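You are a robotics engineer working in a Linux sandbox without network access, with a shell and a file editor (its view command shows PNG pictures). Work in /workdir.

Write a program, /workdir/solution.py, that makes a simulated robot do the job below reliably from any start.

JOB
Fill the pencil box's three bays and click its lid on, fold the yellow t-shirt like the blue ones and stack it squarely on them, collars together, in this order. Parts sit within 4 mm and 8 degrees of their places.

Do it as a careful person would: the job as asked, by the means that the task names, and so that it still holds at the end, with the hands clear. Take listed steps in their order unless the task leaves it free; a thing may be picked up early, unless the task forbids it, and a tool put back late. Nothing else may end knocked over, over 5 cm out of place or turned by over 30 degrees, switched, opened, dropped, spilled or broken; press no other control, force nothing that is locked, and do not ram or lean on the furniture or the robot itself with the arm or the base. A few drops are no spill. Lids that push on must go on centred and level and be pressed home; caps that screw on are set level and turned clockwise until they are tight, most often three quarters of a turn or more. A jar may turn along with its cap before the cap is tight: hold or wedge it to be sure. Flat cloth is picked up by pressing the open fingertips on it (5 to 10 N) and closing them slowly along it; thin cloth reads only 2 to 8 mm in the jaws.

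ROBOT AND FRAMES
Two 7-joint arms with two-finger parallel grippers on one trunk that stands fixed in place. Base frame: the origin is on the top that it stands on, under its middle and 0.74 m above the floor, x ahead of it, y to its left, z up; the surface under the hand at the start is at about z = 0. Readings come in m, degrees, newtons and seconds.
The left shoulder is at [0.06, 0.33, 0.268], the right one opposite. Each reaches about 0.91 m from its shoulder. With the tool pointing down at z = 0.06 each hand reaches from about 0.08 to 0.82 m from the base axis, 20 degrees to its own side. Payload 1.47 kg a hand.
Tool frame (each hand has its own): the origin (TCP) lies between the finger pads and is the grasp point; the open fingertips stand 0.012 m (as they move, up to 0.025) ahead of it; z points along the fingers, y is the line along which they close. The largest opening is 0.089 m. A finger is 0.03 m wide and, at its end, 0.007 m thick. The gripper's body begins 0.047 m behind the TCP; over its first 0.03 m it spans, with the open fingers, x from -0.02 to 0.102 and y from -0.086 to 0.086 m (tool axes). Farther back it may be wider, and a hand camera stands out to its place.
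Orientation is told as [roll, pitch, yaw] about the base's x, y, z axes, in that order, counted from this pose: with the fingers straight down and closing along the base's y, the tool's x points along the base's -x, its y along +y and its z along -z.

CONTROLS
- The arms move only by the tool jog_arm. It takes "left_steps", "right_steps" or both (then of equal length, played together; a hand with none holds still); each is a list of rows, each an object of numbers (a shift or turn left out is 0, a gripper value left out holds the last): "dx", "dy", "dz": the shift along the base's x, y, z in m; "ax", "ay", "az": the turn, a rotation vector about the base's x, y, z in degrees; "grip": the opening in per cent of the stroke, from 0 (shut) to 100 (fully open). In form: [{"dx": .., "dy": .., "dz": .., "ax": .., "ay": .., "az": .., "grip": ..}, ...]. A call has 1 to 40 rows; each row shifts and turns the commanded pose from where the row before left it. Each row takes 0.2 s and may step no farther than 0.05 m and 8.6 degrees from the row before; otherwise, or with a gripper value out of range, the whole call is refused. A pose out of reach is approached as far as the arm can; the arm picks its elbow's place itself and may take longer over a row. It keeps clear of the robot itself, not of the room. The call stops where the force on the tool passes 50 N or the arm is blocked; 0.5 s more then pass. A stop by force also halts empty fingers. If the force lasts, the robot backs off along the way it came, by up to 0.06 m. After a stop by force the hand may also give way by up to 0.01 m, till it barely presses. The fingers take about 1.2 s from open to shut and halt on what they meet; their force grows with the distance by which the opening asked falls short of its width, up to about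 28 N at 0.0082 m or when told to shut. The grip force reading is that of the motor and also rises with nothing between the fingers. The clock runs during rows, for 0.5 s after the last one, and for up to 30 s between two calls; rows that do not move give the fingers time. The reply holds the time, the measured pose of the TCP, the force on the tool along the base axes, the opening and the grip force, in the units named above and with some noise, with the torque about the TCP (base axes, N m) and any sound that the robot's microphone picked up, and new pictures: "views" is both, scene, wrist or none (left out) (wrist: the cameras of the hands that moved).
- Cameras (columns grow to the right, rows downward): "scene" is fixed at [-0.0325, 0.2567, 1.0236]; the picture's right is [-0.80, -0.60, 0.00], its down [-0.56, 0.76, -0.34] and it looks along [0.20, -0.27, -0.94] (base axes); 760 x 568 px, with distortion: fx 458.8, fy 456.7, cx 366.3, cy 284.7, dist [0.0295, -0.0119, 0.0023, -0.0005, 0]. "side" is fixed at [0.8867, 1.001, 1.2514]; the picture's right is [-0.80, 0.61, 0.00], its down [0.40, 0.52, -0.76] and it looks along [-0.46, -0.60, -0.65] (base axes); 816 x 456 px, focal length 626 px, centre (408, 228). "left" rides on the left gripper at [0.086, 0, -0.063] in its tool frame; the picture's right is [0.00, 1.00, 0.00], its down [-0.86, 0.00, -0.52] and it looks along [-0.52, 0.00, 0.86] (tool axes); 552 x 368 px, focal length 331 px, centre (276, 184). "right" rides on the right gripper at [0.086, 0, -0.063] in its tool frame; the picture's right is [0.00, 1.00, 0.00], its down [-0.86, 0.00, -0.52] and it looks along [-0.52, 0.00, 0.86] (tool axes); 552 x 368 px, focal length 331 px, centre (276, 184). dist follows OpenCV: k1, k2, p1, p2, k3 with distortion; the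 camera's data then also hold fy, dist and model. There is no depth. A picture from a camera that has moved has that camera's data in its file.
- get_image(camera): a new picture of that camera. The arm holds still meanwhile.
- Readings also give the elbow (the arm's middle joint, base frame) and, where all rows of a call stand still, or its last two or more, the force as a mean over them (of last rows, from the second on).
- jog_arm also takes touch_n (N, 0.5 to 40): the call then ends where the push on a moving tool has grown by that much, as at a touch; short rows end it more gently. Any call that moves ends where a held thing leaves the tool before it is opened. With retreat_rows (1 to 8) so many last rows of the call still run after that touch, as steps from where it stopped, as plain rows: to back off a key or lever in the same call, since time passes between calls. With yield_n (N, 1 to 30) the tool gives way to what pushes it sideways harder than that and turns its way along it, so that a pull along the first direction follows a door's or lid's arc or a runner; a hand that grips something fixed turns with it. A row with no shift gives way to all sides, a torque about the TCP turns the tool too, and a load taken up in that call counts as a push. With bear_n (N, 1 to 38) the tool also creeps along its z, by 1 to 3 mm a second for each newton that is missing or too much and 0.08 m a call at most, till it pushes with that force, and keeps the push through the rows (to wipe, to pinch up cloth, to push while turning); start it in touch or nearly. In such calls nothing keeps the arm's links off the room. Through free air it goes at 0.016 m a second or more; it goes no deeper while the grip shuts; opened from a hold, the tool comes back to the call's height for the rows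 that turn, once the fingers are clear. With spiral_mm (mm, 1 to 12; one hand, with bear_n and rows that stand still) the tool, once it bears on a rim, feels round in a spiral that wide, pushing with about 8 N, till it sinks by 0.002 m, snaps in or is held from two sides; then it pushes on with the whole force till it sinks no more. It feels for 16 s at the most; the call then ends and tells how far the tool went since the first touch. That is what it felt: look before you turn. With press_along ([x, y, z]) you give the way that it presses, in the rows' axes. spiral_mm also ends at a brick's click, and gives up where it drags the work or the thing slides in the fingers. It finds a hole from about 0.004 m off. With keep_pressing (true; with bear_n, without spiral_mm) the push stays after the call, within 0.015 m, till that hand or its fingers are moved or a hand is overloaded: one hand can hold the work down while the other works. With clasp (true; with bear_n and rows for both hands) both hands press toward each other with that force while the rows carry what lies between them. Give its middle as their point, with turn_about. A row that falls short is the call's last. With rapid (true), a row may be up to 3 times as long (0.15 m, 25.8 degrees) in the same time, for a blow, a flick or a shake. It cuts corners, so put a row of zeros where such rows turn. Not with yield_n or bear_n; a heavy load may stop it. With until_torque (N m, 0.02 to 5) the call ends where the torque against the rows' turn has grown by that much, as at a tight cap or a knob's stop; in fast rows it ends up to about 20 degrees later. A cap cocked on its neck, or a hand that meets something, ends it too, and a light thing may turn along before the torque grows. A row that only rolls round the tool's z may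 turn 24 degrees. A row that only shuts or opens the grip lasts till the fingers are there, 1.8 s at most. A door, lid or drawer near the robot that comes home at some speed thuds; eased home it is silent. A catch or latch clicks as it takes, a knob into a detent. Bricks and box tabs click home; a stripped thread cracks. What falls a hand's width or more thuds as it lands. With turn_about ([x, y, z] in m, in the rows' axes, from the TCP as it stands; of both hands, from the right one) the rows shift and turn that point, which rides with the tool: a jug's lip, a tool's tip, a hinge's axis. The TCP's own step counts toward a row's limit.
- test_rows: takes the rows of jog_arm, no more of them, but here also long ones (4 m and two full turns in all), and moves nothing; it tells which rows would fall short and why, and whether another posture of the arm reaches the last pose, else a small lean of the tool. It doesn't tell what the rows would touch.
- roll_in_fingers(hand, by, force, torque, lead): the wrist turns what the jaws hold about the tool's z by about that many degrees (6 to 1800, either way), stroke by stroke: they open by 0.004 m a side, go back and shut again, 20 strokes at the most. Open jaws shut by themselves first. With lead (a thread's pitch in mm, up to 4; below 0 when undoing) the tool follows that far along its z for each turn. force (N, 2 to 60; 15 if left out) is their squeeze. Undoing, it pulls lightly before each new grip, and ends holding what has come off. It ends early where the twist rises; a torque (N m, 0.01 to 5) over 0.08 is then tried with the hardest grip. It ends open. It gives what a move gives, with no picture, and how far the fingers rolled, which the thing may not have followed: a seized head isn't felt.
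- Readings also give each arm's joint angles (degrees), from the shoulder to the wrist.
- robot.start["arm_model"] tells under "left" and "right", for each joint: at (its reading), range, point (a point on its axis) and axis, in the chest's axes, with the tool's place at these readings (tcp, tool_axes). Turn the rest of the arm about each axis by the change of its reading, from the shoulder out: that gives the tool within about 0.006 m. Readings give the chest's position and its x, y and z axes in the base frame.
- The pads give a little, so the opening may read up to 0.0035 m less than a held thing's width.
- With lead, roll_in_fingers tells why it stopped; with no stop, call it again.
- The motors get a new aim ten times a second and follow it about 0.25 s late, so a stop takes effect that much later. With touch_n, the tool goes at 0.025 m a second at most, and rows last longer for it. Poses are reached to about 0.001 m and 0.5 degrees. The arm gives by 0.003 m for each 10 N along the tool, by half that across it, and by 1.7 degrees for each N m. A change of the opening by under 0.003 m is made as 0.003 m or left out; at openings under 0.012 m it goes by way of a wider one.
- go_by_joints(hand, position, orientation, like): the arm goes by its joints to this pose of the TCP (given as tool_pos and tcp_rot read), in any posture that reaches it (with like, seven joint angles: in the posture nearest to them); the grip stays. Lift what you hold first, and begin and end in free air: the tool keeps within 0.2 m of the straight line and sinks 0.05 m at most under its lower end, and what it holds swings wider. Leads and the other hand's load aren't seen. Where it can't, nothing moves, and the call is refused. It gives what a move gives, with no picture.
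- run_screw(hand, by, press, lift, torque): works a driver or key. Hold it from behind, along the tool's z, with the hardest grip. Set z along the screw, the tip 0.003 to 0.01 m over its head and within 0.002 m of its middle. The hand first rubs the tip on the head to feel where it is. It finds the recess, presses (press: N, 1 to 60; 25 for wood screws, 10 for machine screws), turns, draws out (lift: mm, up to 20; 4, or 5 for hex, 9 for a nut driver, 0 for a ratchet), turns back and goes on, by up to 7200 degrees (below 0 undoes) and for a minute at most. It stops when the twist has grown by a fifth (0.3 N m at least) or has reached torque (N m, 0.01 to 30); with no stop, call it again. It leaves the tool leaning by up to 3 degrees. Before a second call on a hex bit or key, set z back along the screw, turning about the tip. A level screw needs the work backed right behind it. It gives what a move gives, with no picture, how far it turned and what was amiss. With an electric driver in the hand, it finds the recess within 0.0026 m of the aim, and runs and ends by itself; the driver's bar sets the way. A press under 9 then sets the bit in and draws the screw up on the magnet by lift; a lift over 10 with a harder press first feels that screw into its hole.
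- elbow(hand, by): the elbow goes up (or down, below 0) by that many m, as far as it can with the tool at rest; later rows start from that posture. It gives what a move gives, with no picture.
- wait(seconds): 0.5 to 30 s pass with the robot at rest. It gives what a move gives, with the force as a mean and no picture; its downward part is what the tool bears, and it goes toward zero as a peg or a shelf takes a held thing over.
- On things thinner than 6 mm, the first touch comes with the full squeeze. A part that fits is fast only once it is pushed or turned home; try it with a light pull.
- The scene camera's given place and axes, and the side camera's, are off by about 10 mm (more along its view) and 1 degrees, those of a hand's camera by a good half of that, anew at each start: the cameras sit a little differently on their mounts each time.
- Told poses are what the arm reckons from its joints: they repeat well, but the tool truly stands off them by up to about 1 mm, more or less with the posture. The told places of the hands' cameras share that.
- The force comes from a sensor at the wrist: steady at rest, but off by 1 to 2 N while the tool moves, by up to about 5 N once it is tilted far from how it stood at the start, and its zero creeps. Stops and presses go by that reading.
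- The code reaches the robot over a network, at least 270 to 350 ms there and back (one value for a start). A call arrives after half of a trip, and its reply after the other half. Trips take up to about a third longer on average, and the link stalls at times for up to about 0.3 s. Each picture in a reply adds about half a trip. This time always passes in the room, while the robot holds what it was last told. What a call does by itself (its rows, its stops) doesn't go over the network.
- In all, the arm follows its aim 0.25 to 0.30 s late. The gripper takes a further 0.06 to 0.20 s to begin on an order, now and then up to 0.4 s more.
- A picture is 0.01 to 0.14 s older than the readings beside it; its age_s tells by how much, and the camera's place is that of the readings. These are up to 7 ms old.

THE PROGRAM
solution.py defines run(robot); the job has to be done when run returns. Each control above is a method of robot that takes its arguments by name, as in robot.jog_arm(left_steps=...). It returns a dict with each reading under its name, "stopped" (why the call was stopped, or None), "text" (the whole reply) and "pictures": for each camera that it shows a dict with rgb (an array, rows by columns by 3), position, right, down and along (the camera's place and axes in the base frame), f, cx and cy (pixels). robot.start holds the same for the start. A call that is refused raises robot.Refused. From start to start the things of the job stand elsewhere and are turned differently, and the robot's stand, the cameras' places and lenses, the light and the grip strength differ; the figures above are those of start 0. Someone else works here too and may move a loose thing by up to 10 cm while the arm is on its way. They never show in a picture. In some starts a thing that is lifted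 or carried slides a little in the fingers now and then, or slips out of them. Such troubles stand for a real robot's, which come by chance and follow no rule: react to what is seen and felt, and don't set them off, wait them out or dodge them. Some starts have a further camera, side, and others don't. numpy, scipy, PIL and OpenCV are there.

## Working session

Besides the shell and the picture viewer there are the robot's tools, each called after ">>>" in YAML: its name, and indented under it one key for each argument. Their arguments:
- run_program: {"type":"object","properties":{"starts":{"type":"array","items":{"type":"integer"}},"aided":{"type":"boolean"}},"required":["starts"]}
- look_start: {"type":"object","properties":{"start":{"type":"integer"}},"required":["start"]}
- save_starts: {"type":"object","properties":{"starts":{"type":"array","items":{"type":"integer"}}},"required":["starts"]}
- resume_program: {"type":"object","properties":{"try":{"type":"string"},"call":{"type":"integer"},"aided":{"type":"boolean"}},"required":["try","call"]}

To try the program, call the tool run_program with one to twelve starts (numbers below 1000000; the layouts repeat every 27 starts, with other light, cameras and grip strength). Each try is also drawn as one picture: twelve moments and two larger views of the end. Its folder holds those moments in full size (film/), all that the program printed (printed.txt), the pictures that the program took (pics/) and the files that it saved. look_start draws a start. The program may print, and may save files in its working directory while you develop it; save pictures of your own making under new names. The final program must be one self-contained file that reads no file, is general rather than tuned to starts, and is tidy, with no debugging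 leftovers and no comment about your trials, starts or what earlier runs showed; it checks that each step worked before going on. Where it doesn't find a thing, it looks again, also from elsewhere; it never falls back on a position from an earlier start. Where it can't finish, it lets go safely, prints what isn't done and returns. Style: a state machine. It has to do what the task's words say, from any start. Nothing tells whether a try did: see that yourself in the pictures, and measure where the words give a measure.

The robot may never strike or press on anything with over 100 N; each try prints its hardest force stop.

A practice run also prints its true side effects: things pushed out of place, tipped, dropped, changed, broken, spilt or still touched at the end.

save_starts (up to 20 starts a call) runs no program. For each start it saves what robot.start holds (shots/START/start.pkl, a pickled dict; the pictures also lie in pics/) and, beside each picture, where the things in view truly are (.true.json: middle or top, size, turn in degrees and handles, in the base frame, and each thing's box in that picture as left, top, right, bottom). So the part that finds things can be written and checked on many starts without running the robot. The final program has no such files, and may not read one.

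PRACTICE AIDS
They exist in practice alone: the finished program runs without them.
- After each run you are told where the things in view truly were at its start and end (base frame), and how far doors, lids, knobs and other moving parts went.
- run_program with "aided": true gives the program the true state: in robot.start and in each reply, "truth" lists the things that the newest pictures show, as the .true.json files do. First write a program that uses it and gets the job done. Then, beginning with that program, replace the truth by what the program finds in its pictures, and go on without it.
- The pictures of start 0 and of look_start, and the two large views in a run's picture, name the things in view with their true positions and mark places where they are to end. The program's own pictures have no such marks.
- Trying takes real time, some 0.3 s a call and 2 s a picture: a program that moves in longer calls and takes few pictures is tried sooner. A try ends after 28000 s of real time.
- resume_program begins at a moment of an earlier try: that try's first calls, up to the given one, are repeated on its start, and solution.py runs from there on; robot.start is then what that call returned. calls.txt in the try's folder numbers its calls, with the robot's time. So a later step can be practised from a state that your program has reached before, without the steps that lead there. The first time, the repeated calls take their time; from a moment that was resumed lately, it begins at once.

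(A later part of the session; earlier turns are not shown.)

```bash
cd /workdir && cat src/60_laundry.py; echo ------; cat exp/c5.py; echo -----; cat exp/cb.py; echo -----; cat exp/p1.py; echo -----; cat exp/dev.py
```

```text
# ---------------------------------------------------------------- folding and stacking the yellow shirt

class Laundry:
    """Knows where the yellow shirt and the pile lie, and works on the shirt."""

    def __init__(self, rig, bench, heap):
        self.rig, self.bench, self.middle = rig, bench, heap
        self.pile = None
        mast = bench.into((0, 0))[0]
        self.roomy = 1 if mast < BENCH[1, 0] / 2 else -1
        away, back, angle = (0.585, 0.535, 188) if self.roomy > 0 else (-0.51, 0.55, -15)
        self.bed = Place(bench.out((mast + away, back)), bench.angle + np.radians(angle))
        column = rig.arms["right"].shoulder[:2]
        self.gate = Place(column * 0.46, angle_of(column) + np.pi / 2)
        self.frame = self.bed
        self.mark_heap()

    def mark_heap(self):
        self.rig.heaps["shirt"] = (at_height(self.middle, 0.0), at_height(self.middle, 0.03), 0.085)

    # looking

    def see(self, outline, distance, z=0.004):
        shape = Shape(look(self.rig, at_height(outline, z), distance), np.mean(outline, 0)[:2], z)
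        self.middle = shape.middle
        shirt(self.rig)
        return shape

    def see_spread(self):
        """Look at the spread shirt, and set its frame by the hem and the sides."""
        shape = self.see(self.frame.out(SHIRT * 1.04 - (0.01, 0)), 0.53)
        self.frame = shape.body(self.frame)
        return shape

    def look_at_pile(self, near):
        self.pile = find_pile(look(self.rig, ring(near, 0.17, PILE_HEIGHT), 0.36), near, 0.3)
        if self.pile:
            self.rig.heaps["pile"] = (*at_height(self.pile.out([(-0.06, 0), (0.06, 0)]), -0.1), 0.17)
        return self.pile

    # handling

    def together(self, plans, rows, **options):
        return self.rig.jog({plan.hand: rows for plan in plans}, **options)

    def reach(self, plans, opening, heights):
        """Bring the opened fingers down over the cloth, through these heights."""
        rig = self.rig
        rig.take_up(plans)
        self.together(plans, [grip_row(opening)])
        unhindered(rig.jog(rig.rows({plan.hand: [(plan.poses[1][0] + UP * z, plan.poses[1][1]) for z in heights] for plan in plans})))

    def carry(self, plans, first, last, step=0.048):
        reply = self.rig.jog(self.rig.rows({plan.hand: plan.poses[first:last] for plan in plans}, step), most=16)
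        unhindered(reply)

    def let_go(self, plans, opening):
        self.together(plans, [grip_row(opening)])
        self.withdraw(plans, 2)

    def withdraw(self, plans, count=1):
        for last in (count, 1, 1):
            if not self.rig.jog(self.rig.rows({plan.hand: plan.poses[-last:] for plan in plans}, 0.03))["stopped"]:
                return

    def rub(self, plans, force, first=3, last=-1):
        """Follow the plans' waypoints while bearing down."""
        rows = self.rig.rows({plan.hand: plan.poses[first:last] for plan in plans}, 0.03,
                             {plan.hand: plan.poses[1 if first == 3 else first - 1] for plan in plans})
        self.rig.jog({hand: [{}] + rows[hand] for hand in rows}, most=24, bear_n=force, press_along=[0, 0, -1])

    def pinch(self, plans, opening):
        self.reach(plans, opening, (0.016, 0.006, 0.002))
        self.together(plans, [{}, {}, grip_row(0.0)], bear_n=7, press_along=[0, 0, -1])
        if min(self.rig.width(plan.hand) for plan in plans) < 0.001:
            self.together(plans, [grip_row(opening)])
            self.carry(plans, 0, 1)
            raise Setback("a pinch took no cloth")

    def work(self, strokes):
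        plans = plan_strokes(self.rig, strokes)
        self.pinch(plans, 0.027)
        self.carry(plans, 2, -2)
        self.let_go(plans, 0.027)

    def slide(self, point, ridge, moves, height):
        """Press the open fingers on cloth and slide it through moves of (point, turn)."""
        plan, = plan_strokes(self.rig, [Stroke(point, ridge, [(to, height, turn, None) for to, turn in moves], 0.8, height=height)])
        self.reach([plan], WIDE_OPEN, (0.02, 0.003, -0.008))
        self.rub([plan], 4)
        self.withdraw([plan])

    # the steps

    def fetch(self):
        """Drag the heap to the middle of the bed, turned so that each hand has one of its ends."""
        shape = self.see(ring(self.middle, 0.14), 0.38, 0.03)
        via, goal, turn = ((0.282, 0.133), (0.26, 0), -0.87) if self.roomy > 0 else ((0.21, -0.02), (0.33, 0.09), 0.0)
        via, goal = self.bed.out([via, goal])
        plans = plan_strokes(self.rig, [Stroke(shape.middle, self.bench.angle + 0.35, [(via, 0.03, 0.0, UPRIGHT), (goal, 0.03, turn, UPRIGHT)],
                                               1.5, height=0.03, hover=0.11)])
        self.reach(plans, 0.06, (0.02, 0.0))
        self.together(plans, [grip_row(0.0)])
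        self.carry(plans, 3, -1, 0.03)
        self.let_go(plans, 0.06)
        self.middle = goal
        self.mark_heap()

    def spread(self):
        shape = self.see(ring(self.middle, 0.16), 0.38)
        ends = max(product(shape.corners(), repeat=2), key=lambda pair: np.linalg.norm(pair[0].xy - pair[1].xy))
        ends = sorted(ends, key=lambda end: self.bed.into(end.xy)[1])
        self.work([spreading(end, side, self.bed) for end, side in zip(ends, (-1, 1))])
        del self.rig.heaps["shirt"]
        self.frame = self.bed

    def hem_corner(self, shape, side):
        return shape.tip(self.frame, (-1, side)) + (0.014, -side * 0.015)

    def open_flap(self, shape, way):
        fold = min(shape.tip(self.frame, (1, 0), (0.3, 0), 0.07)[0], self.frame.into(self.bed.out((0.39, 0)))[0])
        self.work(hem_lift(self.frame, [self.hem_corner(shape, side) for side in (1, -1)], fold, self.bed, way))
        self.frame = self.bed

    def cuff_corner(self, shape, side):
        cuff = shape.tip(self.frame, (0.25, side), CUFF * (1, side), 0.13)
        cloth = self.frame.into(shape.points)
        return cuff + unit(cloth[np.linalg.norm(cloth - cuff, axis=1) < 0.03].mean(0) - cuff) * 0.019

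    def fold_side(self, shape, side, trail):
        points = self.hem_corner(shape, side), self.cuff_corner(shape, side)
        log('SIDE', points)
        self.work([side_fold(self.frame, point, t) for point, t in zip(points, (trail, 0.035))])

    def fold_half(self, drag):
        frame = self.frame
        shape = self.see(frame.out(list(product((-0.02, 0.45), (-0.12, 0.12)))), 0.45, 0.008)
        frame = shape.aligned(frame, sum(shape.flank(frame, side, 0.03, 0.15) for side in (1, -1)) / 2)
        length = shape.collar(frame)[:, 0].mean()
        points, line = [shape.tip(frame, (1, side * 1.4)) - (0.009, side * 0.012) for side in (1, -1)], length - 0.245
        log('HALF', drag, length, points, line, [[shape.flank(frame, side, a, a + 0.1).round(3) for a in (0, 0.1, 0.2, 0.3)] for side in (1, -1)])
        self.work([half_fold(frame, point, line, drag) for point in points])
        self.frame = Place(frame.out((line + 0.085 - 0.12, 0)), frame.angle + np.pi)

    def see_packet(self, z):
        """Look at the folded shirt. Its frame is now at its middle, headed toward the collar. Gives its size."""
        shape = self.see(ring(self.frame.xy, 0.165), 0.36, z + 0.012)
        angle = self.frame.angle + wrap(rectangle(shape.points)[0].angle - self.frame.angle, np.pi / 2)
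        self.frame, size = extents(shape.points, angle)
        log('PACKET', self.frame, size, shape.area / size.prod())
        return size

    def line_up(self):
        """Slide the folded shirt to where the way onto the pile begins."""
        self.length = self.see_packet(0.0)[0]
        lane, distance = (self.pile, 0.28) if self.roomy > 0 else (self.gate, 0.24)
        goal = Place(lane.out((distance, 0)), lane.angle)
        turn = wrap(goal.angle - self.frame.angle)
        log('LINE', goal.into(self.frame.xy), np.degrees(turn))
        if abs(turn) < 0.1 and np.linalg.norm(goal.xy - self.frame.xy) < 0.025:
            return True
        at = (-0.03, 0)
        self.slide(self.frame.out(at), self.frame.angle, [(goal.out(at), turn)], 0.01)
        self.frame = goal

    def stack(self, bite):
        length = self.length
        frame, pile = self.frame, self.pile
        turn, back = wrap(pile.angle - frame.angle), heading(pile.angle)
        held = bite - length / 2
        way = [(frame.out((held - 0.02, 0)), 0.055, 0.0, heading(frame.angle) * 0.3)]
        if self.roomy > 0:
            way += [(pile.out((x, 0)), z, turn, back * 0.5) for x, z in ((0.13, 0.1), (0.0, 0.1))]
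        else:
            bend = (self.gate.out((-0.1, 0)) + pile.out((0.17, 0))) / 2
            way += [(self.gate.out((0.02, 0)), 0.1, 0.0, heading(frame.angle) * 0.3), (bend, 0.12, turn / 2, heading(frame.angle) * 0.3)]
            way += [(pile.out((0.1, -0.015)), 0.12, turn, back * 0.4), (pile.out((0, 0)), 0.11, turn, back * 0.5)]
        way += [(pile.out((bite / 2 - length / 2 - dx, 0)), PILE_HEIGHT + dz, turn, back * 0.5) for dx, dz in ((0.0, 0.018), (0.025, 0.022))]
        plans = plan_strokes(self.rig, [Stroke(frame.out((held - 0.02, 0)), frame.angle + np.pi / 2, way, 0.0)])
        self.reach(plans, 0.05, (0.03, 0.015, 0.008))
        dx, dy = heading(frame.angle) * 0.02 / 3
        self.together(plans, [{}, {}] + [dict(grip_row(opening), dx=dx, dy=dy) for opening in (0.035, 0.02, 0.0)],
                      bear_n=7, press_along=[0, 0, -1])
        self.carry(plans, 3, -2, 0.035)
        self.let_go(plans, 0.04)
        self.frame = pile
------
STEPWISE=[False]
def carry(self,plans,first,last,step=0.048):
    n=len(plans[0].poses); idx=list(range(n))[first:last]
    parts=[idx[:3]]+[[i] for i in idx[3:-3]]+[idx[-3:]] if STEPWISE[0] and len(idx)>6 else [idx]
    for part in parts:
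        unhindered(self.rig.jog(self.rig.rows({plan.hand: [plan.poses[i] for i in part] for plan in plans}, step), most=16, views='both'))
Laundry.carry=carry
np.set_printoptions(precision=3,suppress=True,legacy='1.25')
WAYS=[((-0.21,0.15),(-0.08,0.25),(-0.05,0.32)),((-0.2,0.14),(-0.06,0.22),(0.06,0.22),(-0.03,0.32)),((-0.2,0.14),(-0.05,0.24),(0.03,0.25),(-0.02,0.295)),
      ((-0.21,0.15),(-0.06,0.25),(0.0,0.27),(0.0,0.37),(-0.09,0.325)),((-0.29,0.15),(-0.13,0.3),(0.01,0.39),(-0.09,0.325))]
def flat(L):
    shape,ok=centred(L); F=L.frame; x,y=F.into(shape.edge).T
    sh=[x[np.abs(y-s*0.1)<0.005].max() for s in (1,-1)]; log('SHOULDERS',np.array(sh),L.bed.into(F.xy),np.degrees(wrap(F.angle-L.bed.angle)))
    return shape,ok and min(sh)>0.388
@guarded
def run(robot):
    rig,bench,L=survey(robot); k=ORDER.index(START) if START in ORDER else 0
    L.look_at_pile(bench.out((0.97,0.195)))
    tr(L.fetch); tr(L.spread)
    shape,ok=flat(L)
    for V in (k%4,4):
        log('FLAP',V); STEPWISE[0]=V<4
        try: L.open_flap(shape,WAYS[V])
        except Setback as e: log('SETBACK',e)
        STEPWISE[0]=False
        shape,ok=flat(L)
        if ok: break
    def again(): return L.see(L.frame.out(SHIRT*1.04-(0.01,0)),0.53)
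    for side in (1,-1):
        if side<0:
            shape=again(); L.frame=shape.aligned(L.frame,shape.flank(L.frame,-1,0.02,0.1)+0.155)
        trail=(0.0,0.018)[k//4%2 if k<8 else k%2]
        try: L.fold_side(shape,side,trail)
        except Setback as e: log('SETBACK',e); L.fold_side(again(),side,trail)
    try: L.fold_half(k not in (0,3,5,6,8,10))
    except Setback as e: log('SETBACK',e); L.fold_half(True)
    for n in range(3):
        if tr(L.line_up): break
    tr(lambda:L.stack((0.024,0.037)[k//3%2]))
    L.see_packet(PILE_HEIGHT); log('ONPILE',L.pile.into(L.frame.xy),np.degrees(wrap(L.frame.angle-L.pile.angle)))
ORDER=[1,2,4,7,5,6,0,3,8,12,13,26]
-----
MOCK='START' in os.environ
_ps=plan_strokes
def plan_strokes(rig,strokes,hands=HANDS):
    plans=_ps(rig,strokes,hands)
    log('PLANS',[(p.hand[0],round(float(p.cost),1),int(np.degrees(wrap(angle_of(p.poses[1][1][:,1])+np.pi/2-k.ridge,np.pi))),[int(np.degrees(np.arccos(min(1,-a[2,2])))) for _,a in p.poses[2:-1]]) for p,k in zip(plans,strokes)]); return plans
def survey(robot):
    rig=Rig(robot); scene=View(robot.start['pictures']['scene'])
    board=find_board(scene); bench=find_bench([scene],Place(board.out((-0.2,-0.27)),board.angle))
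    A=np.radians(135 if wrap(bench.angle)>0 else -135); u=bench.into((0,0))[0]
    bench=Place(-turn2(A)@[0.39+round((u-0.39)/0.05)*0.05,0.365 if A>0 else 0.265],A)
    u,v=heading(bench.angle),heading(bench.angle+np.pi/2)
    rig.walls=[(u,u@bench.out((-0.165,0))),(-v,-v@bench.out((0,0.81))),(-u,-u@bench.out((1.33,0)))]
    for h in HANDS: rig.mountings[h]=fit_fingers([View(robot.start['pictures'][h])])[0]
    L=Laundry(rig,bench,scene.blobs('shirt',0.03,step=0.004)[0].mean(0))
    return rig,bench,L
def centred(L):
    shape=L.see_spread(); F=L.frame
    tips=[shape.tip(F,(1,0.1*s),COLLAR*(1,s),0.05) for s in (1,-1)]; log('COLLAR',tips,'area',shape.area,'cuffs',[shape.tip(F,(0.25,s),CUFF*(1,s),0.13) for s in (1,-1)])
    ok=min(t[0] for t in tips)>0.41
    if ok: L.frame=Place(F.xy,F.angle+angle_of(tips[0]+tips[1]))
    return shape,ok
def tr(f):
    try: return f()
    except Setback as e:
        log('SETBACK',e); return f()

_carry=Laundry.carry
def carry(self,plans,first,last,step=0.048):
    reply = self.rig.jog(self.rig.rows({plan.hand: plan.poses[first:last] for plan in plans}, step), most=16, views='both')
    unhindered(reply)
Laundry.carry=carry
np.set_printoptions(precision=3,suppress=True,legacy='1.25')
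-----
@guarded
def run(robot):
    rig=Rig(robot); scene=View(robot.start['pictures']['scene'])
    board=find_board(scene); bench=find_bench([scene],Place(board.out((-0.2,-0.27)),board.angle))
    u,v=heading(bench.angle),heading(bench.angle+np.pi/2)
    rig.walls=[(u,u@bench.out((-0.165,0))),(-v,-v@bench.out((0,0.8))),(-u,-u@bench.out((1.33,0)))]
    c=scene.blobs('shirt',0.03,step=0.004)[0].mean(0); rig.heaps['shirt']=(at_height(c,0),at_height(c,0.03),0.09)
    for h in HANDS: rig.mountings[h]=fit_fingers([View(robot.start['pictures'][h])])[0]
    desk=Desk(rig,bench,board); log(desk.note(scene))
    view=look(rig,ring(board.out((0,-.05)),0.2),0.45)
    desk.board=find_board(view,board.xy) or board; log(board,desk.board,desk.note(view))
    if not desk.box: desk.search('box')
    for h in HANDS: desk.calibrate(h); log('MOUNT',h,(rig.mountings[h]*1e3).round(1),desk.hands)
    for item in ITEMS+[LID]:
        if item is LID: log('MISPLACED',[i.name for i in desk.misplaced()])
        for attempt in range(3):
            try:
                if item.name not in desk.places: desk.search(item.name)
                hand=desk.put_on_box(item)
                if hand:
                    log('TOP',item.name,hand,desk.press(hand,0.029,30) if item is LID else desk.feel_top(hand,item.height+0.016)); break
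                log('ASIDE',item.name)
            except Setback as e:
                log('SETBACK',e)
                for h in HANDS:
                    if 0.005<rig.width(h) and rig.now[h+'_grasp_force']>8:
                        desk.feel_down(h,tip_height(rig.pose(h)),3,0.004); rig.grip(h,rig.width(h)+0.008)
                    if tip_height(rig.pose(h))<0.08: rig.shift(h,UP*(0.085-tip_height(rig.pose(h))))
    look(rig,box_outline(desk.box),0.2,slant=heading(desk.box.angle-np.pi/2)*0.8)
-----

import time, pickle, os, sys, builtins
_T0=time.time()
_LOG=sys.stdout if 'START' in os.environ else open('log.txt','w',buffering=1)
def log(*a): builtins.print(*a,file=_LOG)
START=int(os.environ['START']) if 'START' in os.environ else int(os.getcwd().split('start')[-1].split('_')[0])
if 'View' not in globals():
    class View:
        def __init__(s,p): s.p=p
_call=Rig.call
_n=[0]
def _logged(self,control,**a):
    t=time.time(); _n[0]+=1
    try: r=_call(self,control,**a)
    except Setback as e:
        log('  #%d'%_n[0],e); raise
    hs=[h for h in HANDS if a.get('hand')==h or h+'_steps' in a]
    log('  #%d %s real %.1f (%.0f) t=%s'%(_n[0],control,time.time()-t,time.time()-_T0,r.get('time_s')),(r.get('stopped') or '')[:90],*[(h[0],r[h+'_tool_pos'],r[h+'_wrist_force'],r[h+'_gripper_width']) for h in hs if h+'_tool_pos' in r],*[(k,r[k]) for k in r if 'sound' in k or 'heard' in k or 'short' in k],'CLICK'*('click' in r['text']),'THUD'*('thud' in r['text']))
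    if 'START' not in os.environ:
        with open('calls.pkl','ab') as f: pickle.dump((control,a,{k:v for k,v in r.items() if k!='pictures'}),f)
    return r
Rig.call=_logged
def setup(robot):
    if 'arm_model' not in robot.start:
        log('no arm model'); robot.start['arm_model']=pickle.load(open('/workdir/shots/0/start.pkl','rb'))['arm_model']
    rig=Rig(robot)
    sys.path.insert(0,'/workdir/tools'); import cam
    th=cam.truth(START%27)
    lid=th['pencil box lid']; a=np.radians(lid['yaw'])
    table=Place(Place(lid['centre'],a).out((0,-0.05)),a)
    u,v=heading(a),heading(a+np.pi/2)
    rig.walls=[(u,u@table.out((-0.37,0))),(-v,-v@table.out((0,0.54)))]
    return rig,table,th
def shirt(rig):
    for t in rig.now.get('truth',[]):
        if t['name']=='yellow t-shirt':
            log('    shirt',{k:t[k] for k in t if k not in('name','corners','box')}); return t

NAMES={'eraser':'school eraser','glue stick':'small glue stick','highlighter':'flat highlighter','lid':'pencil box lid'}
def tplace(rig,name):
    for t in rig.now.get('truth',[]):
        if t['name']==name: return Place(t['centre'],np.radians(t['yaw'])),t
    return None,None
def diff(a,b):
    return a and b and (b.into(a.xy)*1e3).round(1).tolist()+[round(float(np.degrees(wrap(a.angle-b.angle,np.pi))),1)]
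def audit(rig,what,item,a,b,*more):
    if what=='over':
        if 'truth' not in rig.now: return
        rig.picture(a); T,t=tplace(rig,NAMES[item.name]); B=tplace(rig,'pencil box')[0] or getattr(audit,'box',None)
        log('AUDIT over',item.name,diff(T,B and bay_of(item,B)),t and (t['tilt'],t['foot_top_z'])); return
    T,t=tplace(rig,NAMES[item.name] if item else 'pencil box')
    if not item and T: audit.box=T
    log('AUDIT',what,item and item.name,'new',diff(a,T),'old',diff(b,T),'new-old',diff(a,b),t and t['foot_top_z'],*[np.round(m,1).tolist() for m in more])
def guarded(f):
    def run(robot):
        try: f(robot)
        except Exception:
            import traceback; log(traceback.format_exc())
    return run
```

```bash
cd /workdir && cat src/40_desk.py src/30_room.py
```

```text
# ---------------------------------------------------------------- filling and closing the pencil box

def holding_pose(item, xy, side, lean, bottom):
    """The tool's pose when it holds an item by the middle, with the item's underside at the height bottom."""
    drawn_back = np.interp(item.span, [0.035, 0.05, 0.065, 0.089], [-0.001, 0.001, 0.004, 0.011])
    return tip_pose(at_height(xy, bottom + item.grip_height - drawn_back), side, (heading(side) * lean).T)


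class Desk:
    """Knows where the school things lie, and moves them."""
    HOVER = 0.075

    def __init__(self, rig, bench, board):
        self.rig, self.bench, self.board = rig, bench, board
        self.box = None
        self.places = {}
        self.hands = []  # those whose cameras are calibrated
        self.seated = set()
        self.hemmed_in = set()
        self.holding = None

    def ground(self, xy):
        if self.box and (np.abs(self.box.into(xy)) < BOX_HALF).all():
            return FLOOR_HEIGHT
        return BOARD_HEIGHT if np.abs(self.board.into(xy)).max() < BOARD_SIZE / 2 else 0.0

    # looking

    def locate(self, view, item, near, within):
        """The place of an item near a point, or None. Patches of the shirts don't count."""
        for place in sightings(view, item, near, within, self.ground):
            if all(segment_distance(at_height(place.xy, 0.0), a, b) > radius + 0.04 for a, b, radius in self.rig.heaps.values()):
                return place
        return None

    def set_box(self, box):
        """A filled box looks much the same either way round, so it keeps the nearer heading."""
        self.box = Place(box.xy, self.box.angle + wrap(box.angle - self.box.angle, np.pi)) if self.seated else box

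    def note(self, view, within=0.45):
        """Remember the items that a wide picture shows, and give their names."""
        found = {item.name: place for item in ITEMS + [LID] if (place := self.locate(view, item, self.board.xy, within))}
        self.places.update(found)
        return set(found)

    def search(self, names):
        """Look over the bench from one place after another till the named things have shown."""
        missing = set(names)
        for offset in ((0, -0.05), (0, -0.18), (0, 0.16), (-0.16, 0), (0.18, -0.05), (0.3, 0.2)):
            try:
                view = look(self.rig, ring(self.board.out(offset), 0.2), 0.45)
            except Refusal:
                continue
            if offset == (0, -0.05):
                self.board = find_board(view, self.board.xy) or self.board
            if box := find_box(view, self.board.xy, 0.34):
                self.set_box(box)
                missing.discard("pencil box")
            missing -= self.note(view)
            if not missing:
                return
        missing -= self.note(self.rig.picture("scene"), 0.8)
        if missing:
            raise Setback("nowhere to be seen: " + ", ".join(sorted(missing)))

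    def calibrate(self, hand):
        """Find how the hand's camera sits. Only hands for which that works out handle the school things."""
        views, radial = [], angle_of(self.box.xy - self.rig.arms[hand].shoulder[:2])
        for distance, slant, side in ((0.34, 0, -1.6), (0.25, 0.3, -0.5), (0.25, -0.3, 0.6), (0.2, 0, 1.6)):
            try:
                views.append(look(self.rig, box_outline(self.box), distance, [hand],
                                  slant=heading(radial + np.pi / 2) * slant, side=radial + np.pi + side))
            except Refusal:
                continue
        mounting, agreeing = find_mounting(views or [self.rig.picture(hand)], self.box.xy)
        if agreeing >= 3:
            self.rig.mountings[hand] = mounting
            self.hands.append(hand)

    def close_look(self, hand, item):
        old = self.places.pop(item.name)
        for slant in SLANTS:
            view = look(self.rig, at_height(item.footprint(old), item.height), 0.17 + 0.3 * item.length, [hand], slant=slant)
            if place := self.locate(view, item, old.xy, 0.13):
                self.places[item.name] = place
                break
        if not place or np.linalg.norm(place.xy - old.xy) > 0.025:
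            raise Setback("the %s is no longer where it was" % item.name)

    def look_at_box(self, hand, slants=SLANTS):
        old = self.box
        for slant in slants:
            view = look(self.rig, box_outline(old), 0.2, [hand], slant=slant)
            unmoved, shares = fit_box(view, old)
            box = unmoved if self.seated and shares.sum() > 8 else find_box(view, old.xy, 0.04)
            if box and np.linalg.norm(box.xy - old.xy) < 0.03:
                self.set_box(box)
                return view
        self.search(["pencil box"])
        raise Setback("the pencil box is no longer where it was")

    def misplaced(self):
        """The names of the items that looks from above don't show in their bays."""
        unproven = {item.name: item for item in ITEMS}
        for first in range(len(SLANTS)):
            view = self.look_at_box(self.hands[0], SLANTS[first:] + SLANTS[:first])
            places = {name: self.locate(view, item, self.box.xy, 0.1) for name, item in unproven.items()}
            for name, place in places.items():
                self.places[name] = place or self.places[name]
                if place and same_place(place, bay_of(unproven[name], self.box), 0.0035, 7):
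                    del unproven[name]
            if not unproven:
                break
        return set(unproven)

    # planning

    def plan_move(self, hand, item, target):
        """A way to take an item from where it lies to a place. The tags hold the camera's side and the tool's lean."""
        source = self.places[item.name]
        flips, leans = (g.ravel() for g in np.meshgrid([0, np.pi], np.linspace(-1, 1, 7) * item.most_lean))
        sides = source.angle + item.turn + flips
        spots = source.xy - (heading(sides) * leans).T * 0.1
        first = (*holding_pose(item, spots, sides, leans, self.HOVER), 12 * np.abs(leans), np.column_stack([sides, leans]))

        def beside_target(pose, tag):
            turned, across = (g.ravel() for g in np.meshgrid(target.angle + item.turn + np.array([0, np.pi]), [0.085, -0.085]))
            spots = target.out(np.column_stack([0 * across, across]))
            return (*holding_pose(item, spots, turned, tag[1], self.HOVER), 0.1 * np.abs(wrap(turned - tag[0])),
                    np.column_stack([turned, np.full(4, tag[1])]))

        def over(place, bottom, back=0.0):
            return lambda pose, tag: (*holding_pose(item, place.xy - heading(tag[0]) * tag[1] * back, tag[:1], tag[1], bottom),
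                                      np.zeros(1), tag[None])

        stages = [over(source, 0.0), over(source, self.HOVER, 0.1), beside_target,
                  over(target, 0.04), over(target, 0.005), over(target, self.HOVER)]
        self.rig.cargo = item.length / 2
        plan = self.rig.plan(hand, first, stages)
        if not plan or plan.cost > 2.5:
            plan = self.rig.plan(hand, first, stages, width=40, wild=60) or plan
        self.rig.cargo = 0.0
        return plan

    def best_hand(self, item, target):
        plans = [plan for hand in self.hands if (plan := self.plan_move(hand, item, target))]
        return min(plans, key=lambda plan: plan.cost).hand if plans else None

    def room(self, item, spots):
        """How far spots lie from the bench's edges and from all that stands on it, but for this item and the board."""
        along, back = self.bench.into(spots).T
        gaps = [along, back, BENCH[2, 1] - back, LID.distance(self.box, spots)]
        gaps += [other.distance(self.places[other.name], spots) for other in ITEMS + [LID]
                 if other.name != item.name and other.name in self.places]
        gaps += [segment_distance(at_height(spots, 0.05), a, b) - radius - 0.06
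                 for a, b, radius in self.rig.posts() + list(self.rig.heaps.values())]
        return np.min(gaps, 0)

    def free_places(self, item):
        """Bare, level places for an item, nearest to the box first."""
        spots = grid_points(Place(self.box.xy, self.bench.angle), 0.4, 0.025).reshape(-1, 2)
        off_board = np.linalg.norm(np.maximum(np.abs(self.board.into(spots)) - BOARD_SIZE / 2, 0), axis=1)
        spots = spots[np.minimum(self.room(item, spots), off_board) > item.length / 2 + 0.02]
        spots = spots[np.argsort(np.linalg.norm(spots - self.box.xy, axis=1))]
        return [Place(spot, self.box.angle) for spot in spots[:60:5]]

    # handling

    def feel_down(self, hand, depth, force=3.0, step=0.0015):
        """Lower the hand till it touches. Gives how far it sank before the touch."""
        height = self.rig.pose(hand)[0][2]
        self.rig.shift(hand, -UP * depth, step, touch_n=force)
        return height - self.rig.pose(hand)[0][2]

    def feel_top(self, hand, highest):
        """The height of what lies under the shut fingertips; they come back up afterwards."""
        rig, start = self.rig, self.rig.pose(hand)
        rig.grip(hand, 0.0)
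        rig.shift(hand, UP * (highest + 0.003 - tip_height(rig.pose(hand))))
        self.feel_down(hand, highest - 0.008)
        top = tip_height(rig.pose(hand))
        rig.follow(hand, [start])
        return top

    def grounds(self, item):
        return [self.ground(point) for point in outline_points(item.footprint(self.places[item.name]), 0.005)[0]]

    def lies_level(self, item):
        middle = self.ground(self.places[item.name].xy)
        return FLOOR_HEIGHT not in self.grounds(item) + [middle] and max(self.grounds(item)) == middle

    def check_held(self, hand, item):
        if not -0.005 < self.rig.width(hand) - item.span < 0.0035:
            raise Setback("the %s is not properly in the fingers" % item.name)

    def check_unmoved(self, hand, item, tolerance):
        """From just over an item, see that it lies where it did; in glare, some of its colour there has to do."""
        view, place = self.rig.picture(hand), self.places[item.name]
        again = self.locate(view, item, place.xy, 0.13)
        top = at_height(grid_points(place, (item.length / 2, item.width / 2), 0.001), self.ground(place.xy) + item.height)
        self.places[item.name] = again or place
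        if not (same_place(again, place, tolerance, 12) if again else view.sample(view.mask(item.colour), top).mean() > 0.06):
            raise Setback("the %s is no longer where it was" % item.name)

    def pick(self, plan, item, level):
        rig, hand, ground = self.rig, plan.hand, self.ground(self.places[item.name].xy)
        rig.take_up([plan])
        rig.settle_on(hand, plan.poses[0])
        self.check_unmoved(hand, item, 0.006 if level else 0.014)
        bottom = ground if level else max(self.feel_top(hand, item.height + 0.03) - item.height - 0.002, 0)
        rig.grip(hand, item.span + (0.008 if level else 0.012))
        bite = item.height - item.grip_height
        above = plan.poses[1][0] + UP * (bottom + bite + 0.012), plan.poses[1][1]
        rig.settle_on(hand, above)
        if self.feel_down(hand, bite + 0.012, 4.0, 0.003) < 0.01 + (bite if level else bite / 2):
            self.hemmed_in.add(item.name)
            raise Setback("something is in the way of the fingers at the %s" % item.name)
        self.holding = hand
        rig.jog({hand: [grip_row(item.span - 0.001), grip_row(0.0), {}]})
        self.check_held(hand, item)
        unhindered(rig.follow(hand, [above, plan.poses[2]], 0.02))
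        unhindered(rig.follow(hand, [plan.poses[3]], 0.035))
        self.check_held(hand, item)

    def let_go(self, plan, item):
        self.rig.jog({plan.hand: [{"dz": 0.0007}, grip_row(item.span + 0.006), {}]})
        self.holding = None
        self.rig.follow(plan.hand, [plan.poses[-1]], 0.02)

    def set_down(self):
        """Put what a hand still holds on what lies under it."""
        hand, self.holding = self.holding, None
        if hand and self.rig.width(hand) > 0.005:
            self.feel_down(hand, tip_height(self.rig.pose(hand)), 3.0, 0.004)
            self.rig.grip(hand, self.rig.width(hand) + 0.008)

    def pull_free(self, item):
        """With the shut fingertips on an item, draw it away from what it lies against."""
        self.hemmed_in.discard(item.name)
        place = self.places[item.name]
        outline = outline_points(item.footprint(place), 0.01)[0]
        shifts = heading(place.angle + np.radians(np.arange(0, 360, 30))).T * 0.035
        shift = max(shifts, key=lambda way: sum(np.minimum(self.room(item, outline + way * f), 0.03).sum() for f in (0.5, 1)))
        top = self.ground(place.xy) + item.height
        action = Action(self.rig, [Stroke(place.xy, place.angle, [(place.xy + shift, top, 0.0, None)], 1.0, height=top)])
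        action.approach().descend(0.0, [0.03])
        self.feel_down(action.hands[0], 0.034, 2.0, 0.003)
        action.slide(2.5)
        self.places[item.name] = Place(place.xy + shift, place.angle)

    def lay_aside(self, item):
        """Put an item on a bare place, from which it can be taken squarely."""
        for item, target in product([item, *item.awkward_grips()], self.free_places(item)):
            hand = self.best_hand(item, target)
            if hand:
                break
        else:
            self.hemmed_in.add(item.name)
            raise Setback("no hand can take the %s" % item.name)
        self.close_look(hand, item)
        plan = self.plan_move(hand, item, target)
        if not plan:
            raise Setback("no way to move the %s" % item.name)
        self.pick(plan, item, self.lies_level(item))
        unhindered(self.rig.follow(hand, [plan.poses[4]]))
        self.feel_down(hand, 0.046, 3.0, 0.002)
        self.places[item.name] = target
        self.let_go(plan, item)

    def lower_into_box(self, plan, item):
        """Lower the held item past the box's rims, feeling round a little where it catches on them."""
        rig, hand, bay = self.rig, plan.hand, bay_of(item, self.box)
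        rig.settle_on(hand, plan.poses[3])
        box, shares = fit_box(rig.picture(hand), self.box)
        if shares.sum() < 2.5 or not same_place(box, self.box, 0.005, 3):
            return False
        position, axes = plan.poses[5]
        position = position + UP * (RIM_HEIGHT - 0.002)
        unhindered(rig.follow(hand, [plan.poses[4]]))
        rig.settle_on(hand, (position + UP * 0.012, axes))
        if self.feel_down(hand, 0.012) < 0.0105:
            return False
        for offset in ((0, 0), (1.6, 0), (-1.6, 0), (0, 1.2), (0, -1.2), (3.4, 0), (-3.4, 0)):
            rig.settle_on(hand, (position + at_height(bay.out(np.array(offset) / 1000) - bay.xy, 0.0), axes))
            self.check_held(hand, item)
            if self.feel_down(hand, 0.0135, 3.0, 0.001) > 0.0052:
                return True
            rig.shift(hand, UP * (position[2] - rig.pose(hand)[0][2]))
        return False

    def put_on_box(self, item):
        """Take an item to its place in or on the box and let go of it there. Gives the hand, which stays over it.

        An item that can't be taken squarely where it lies is only brought to a better place; that gives None."""
        hand = self.best_hand(item, bay_of(item, self.box))
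        if hand:
            self.close_look(hand, item)
        if item.name in self.hemmed_in:
            return self.pull_free(item)
        if not hand or not self.lies_level(item):
            return self.lay_aside(item)
        self.look_at_box(hand)
        plan = self.plan_move(hand, item, bay_of(item, self.box))
        if not plan:
            return self.lay_aside(item)
        self.pick(plan, item, True)
        if not self.lower_into_box(plan, item):
            self.rig.follow(hand, [plan.poses[k] for k in (6, 3, 2)])
            raise Setback("the %s did not go into its place" % item.name)
        self.places[item.name] = bay_of(item, self.box)
        self.let_go(plan, item)
        return hand

    def press_lid(self, along):
        """Press on the lid with shut fingertips. Gives the height of its top afterwards."""
        rig = self.rig
        action = Action(rig, [Stroke(self.box.out((along, 0)), self.box.angle, [], 1.5, height=CLOSED_HEIGHT)])
        action.approach().descend(0.0, [0.014])
        hand = action.hands[0]
        self.feel_down(hand, 0.02, 3.0, 0.002)
        action.jog([{}] * 10, bear_n=30, press_along=DOWN)
        rig.shift(hand, UP * (CLOSED_HEIGHT + 0.01 - tip_height(rig.pose(hand))))
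        self.feel_down(hand, 0.016, 2.0, 0.001)
        top = tip_height(rig.pose(hand))
        action.withdraw(action.last)
        return top


# ---------------------------------------------------------------- the room

# The top of the bench, anticlockwise, in a frame at its front left corner. Walls run along its back and left side.
BENCH = np.array([(0, 0), (1.2, 0), (1.2, 0.8), (-0.165, 0.8), (-0.165, 0.15), (0, 0.15)])


def outline_points(corners, spacing):
    """Points along a closed anticlockwise outline, and the outward normal at each."""
    points, normals = [], []
    for a, b in zip(corners, np.roll(corners, -1, 0)):
        count = max(int(np.linalg.norm(b - a) / spacing), 1)
        points.append(a + np.outer((np.arange(count) + 0.5) / count, b - a))
        normals.append(np.tile(turn2(-np.pi / 2) @ unit(b - a), (count, 1)))
    return np.concatenate(points), np.concatenate(normals)


def find_board(view, near=None):
    """The board of the school things, headed toward the robot: the wooden square that the lid lies by."""
    if near is None:
        lids = [points for points in view.blobs("teal", 0.02, step=0.004) if 150 < len(points) < 1200]
        if not lids:
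            return None
        near = lids[0].mean(0)
    points = grid_points(Place(near, 0), 0.3, 0.002)
    wood = view.sample(view.mask("wood"), at_height(points, BOARD_HEIGHT)) > 0.5
    wood = cv2.morphologyEx(wood.astype(np.uint8), cv2.MORPH_OPEN, disc(1))
    count, labels = cv2.connectedComponents(cv2.dilate(wood, disc(8)))
    if count < 2:
        return None
    points = points[labels * wood == 1 + np.argmax(np.bincount((labels * wood).ravel())[1:])]
    place, size = rectangle(points, 0.2)
    if not (0.15 < size[0] < 0.2 and size[1] > 0.08):
        return None
    short = max(BOARD_SIZE - size[1], 0) / 2 * np.sign(place.into(near)[1])
    middle = place.out((0, short))
    return Place(middle, angle_of(-middle) + wrap(place.angle - angle_of(-middle), np.pi / 2))


def find_bench(views, guess):
    """The place near the guess at which the bench's outline lies on steps from bright to dark."""
    step, search = 0.004, 30
    points, normals = outline_points(BENCH, 0.012)
    middle = (BENCH.min(0) + BENCH.max(0)) / 2
    half = np.round(np.ptp(BENCH, axis=0) / 2 / step + search + 4) * step
    inside, outside = (np.round((points + normals * s - middle + half) / step).astype(int) for s in (-0.005, 0.005))
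    best = (-np.inf, guess)
    for angle in guess.angle + np.radians(np.arange(-10, 10.1, 0.5)):
        frame = Place(guess.out(middle), angle)
        grid = at_height(grid_points(frame, half, step), 0.0)
        score = np.zeros((2 * search + 1,) * 2)
        for view in views:
            gray = view.sample(view.gray, grid)
            gray = np.log(np.where(cv2.erode(gray, disc(1)) > 0, gray, np.nan))
            windows = np.lib.stride_tricks.sliding_window_view(gray, score.shape)
            bright, dark = (windows[at[:, 1] - search, at[:, 0] - search] for at in (inside, outside))
            score += np.nansum(np.clip(bright - dark, -0.1, 0.2), 0)
        row, column = np.unravel_index(np.argmax(score), score.shape)
        if score.max() > best[0]:
            best = score.max(), Place(frame.out((np.array([column, row]) - search) * step - middle), angle)
    return best[1]
```

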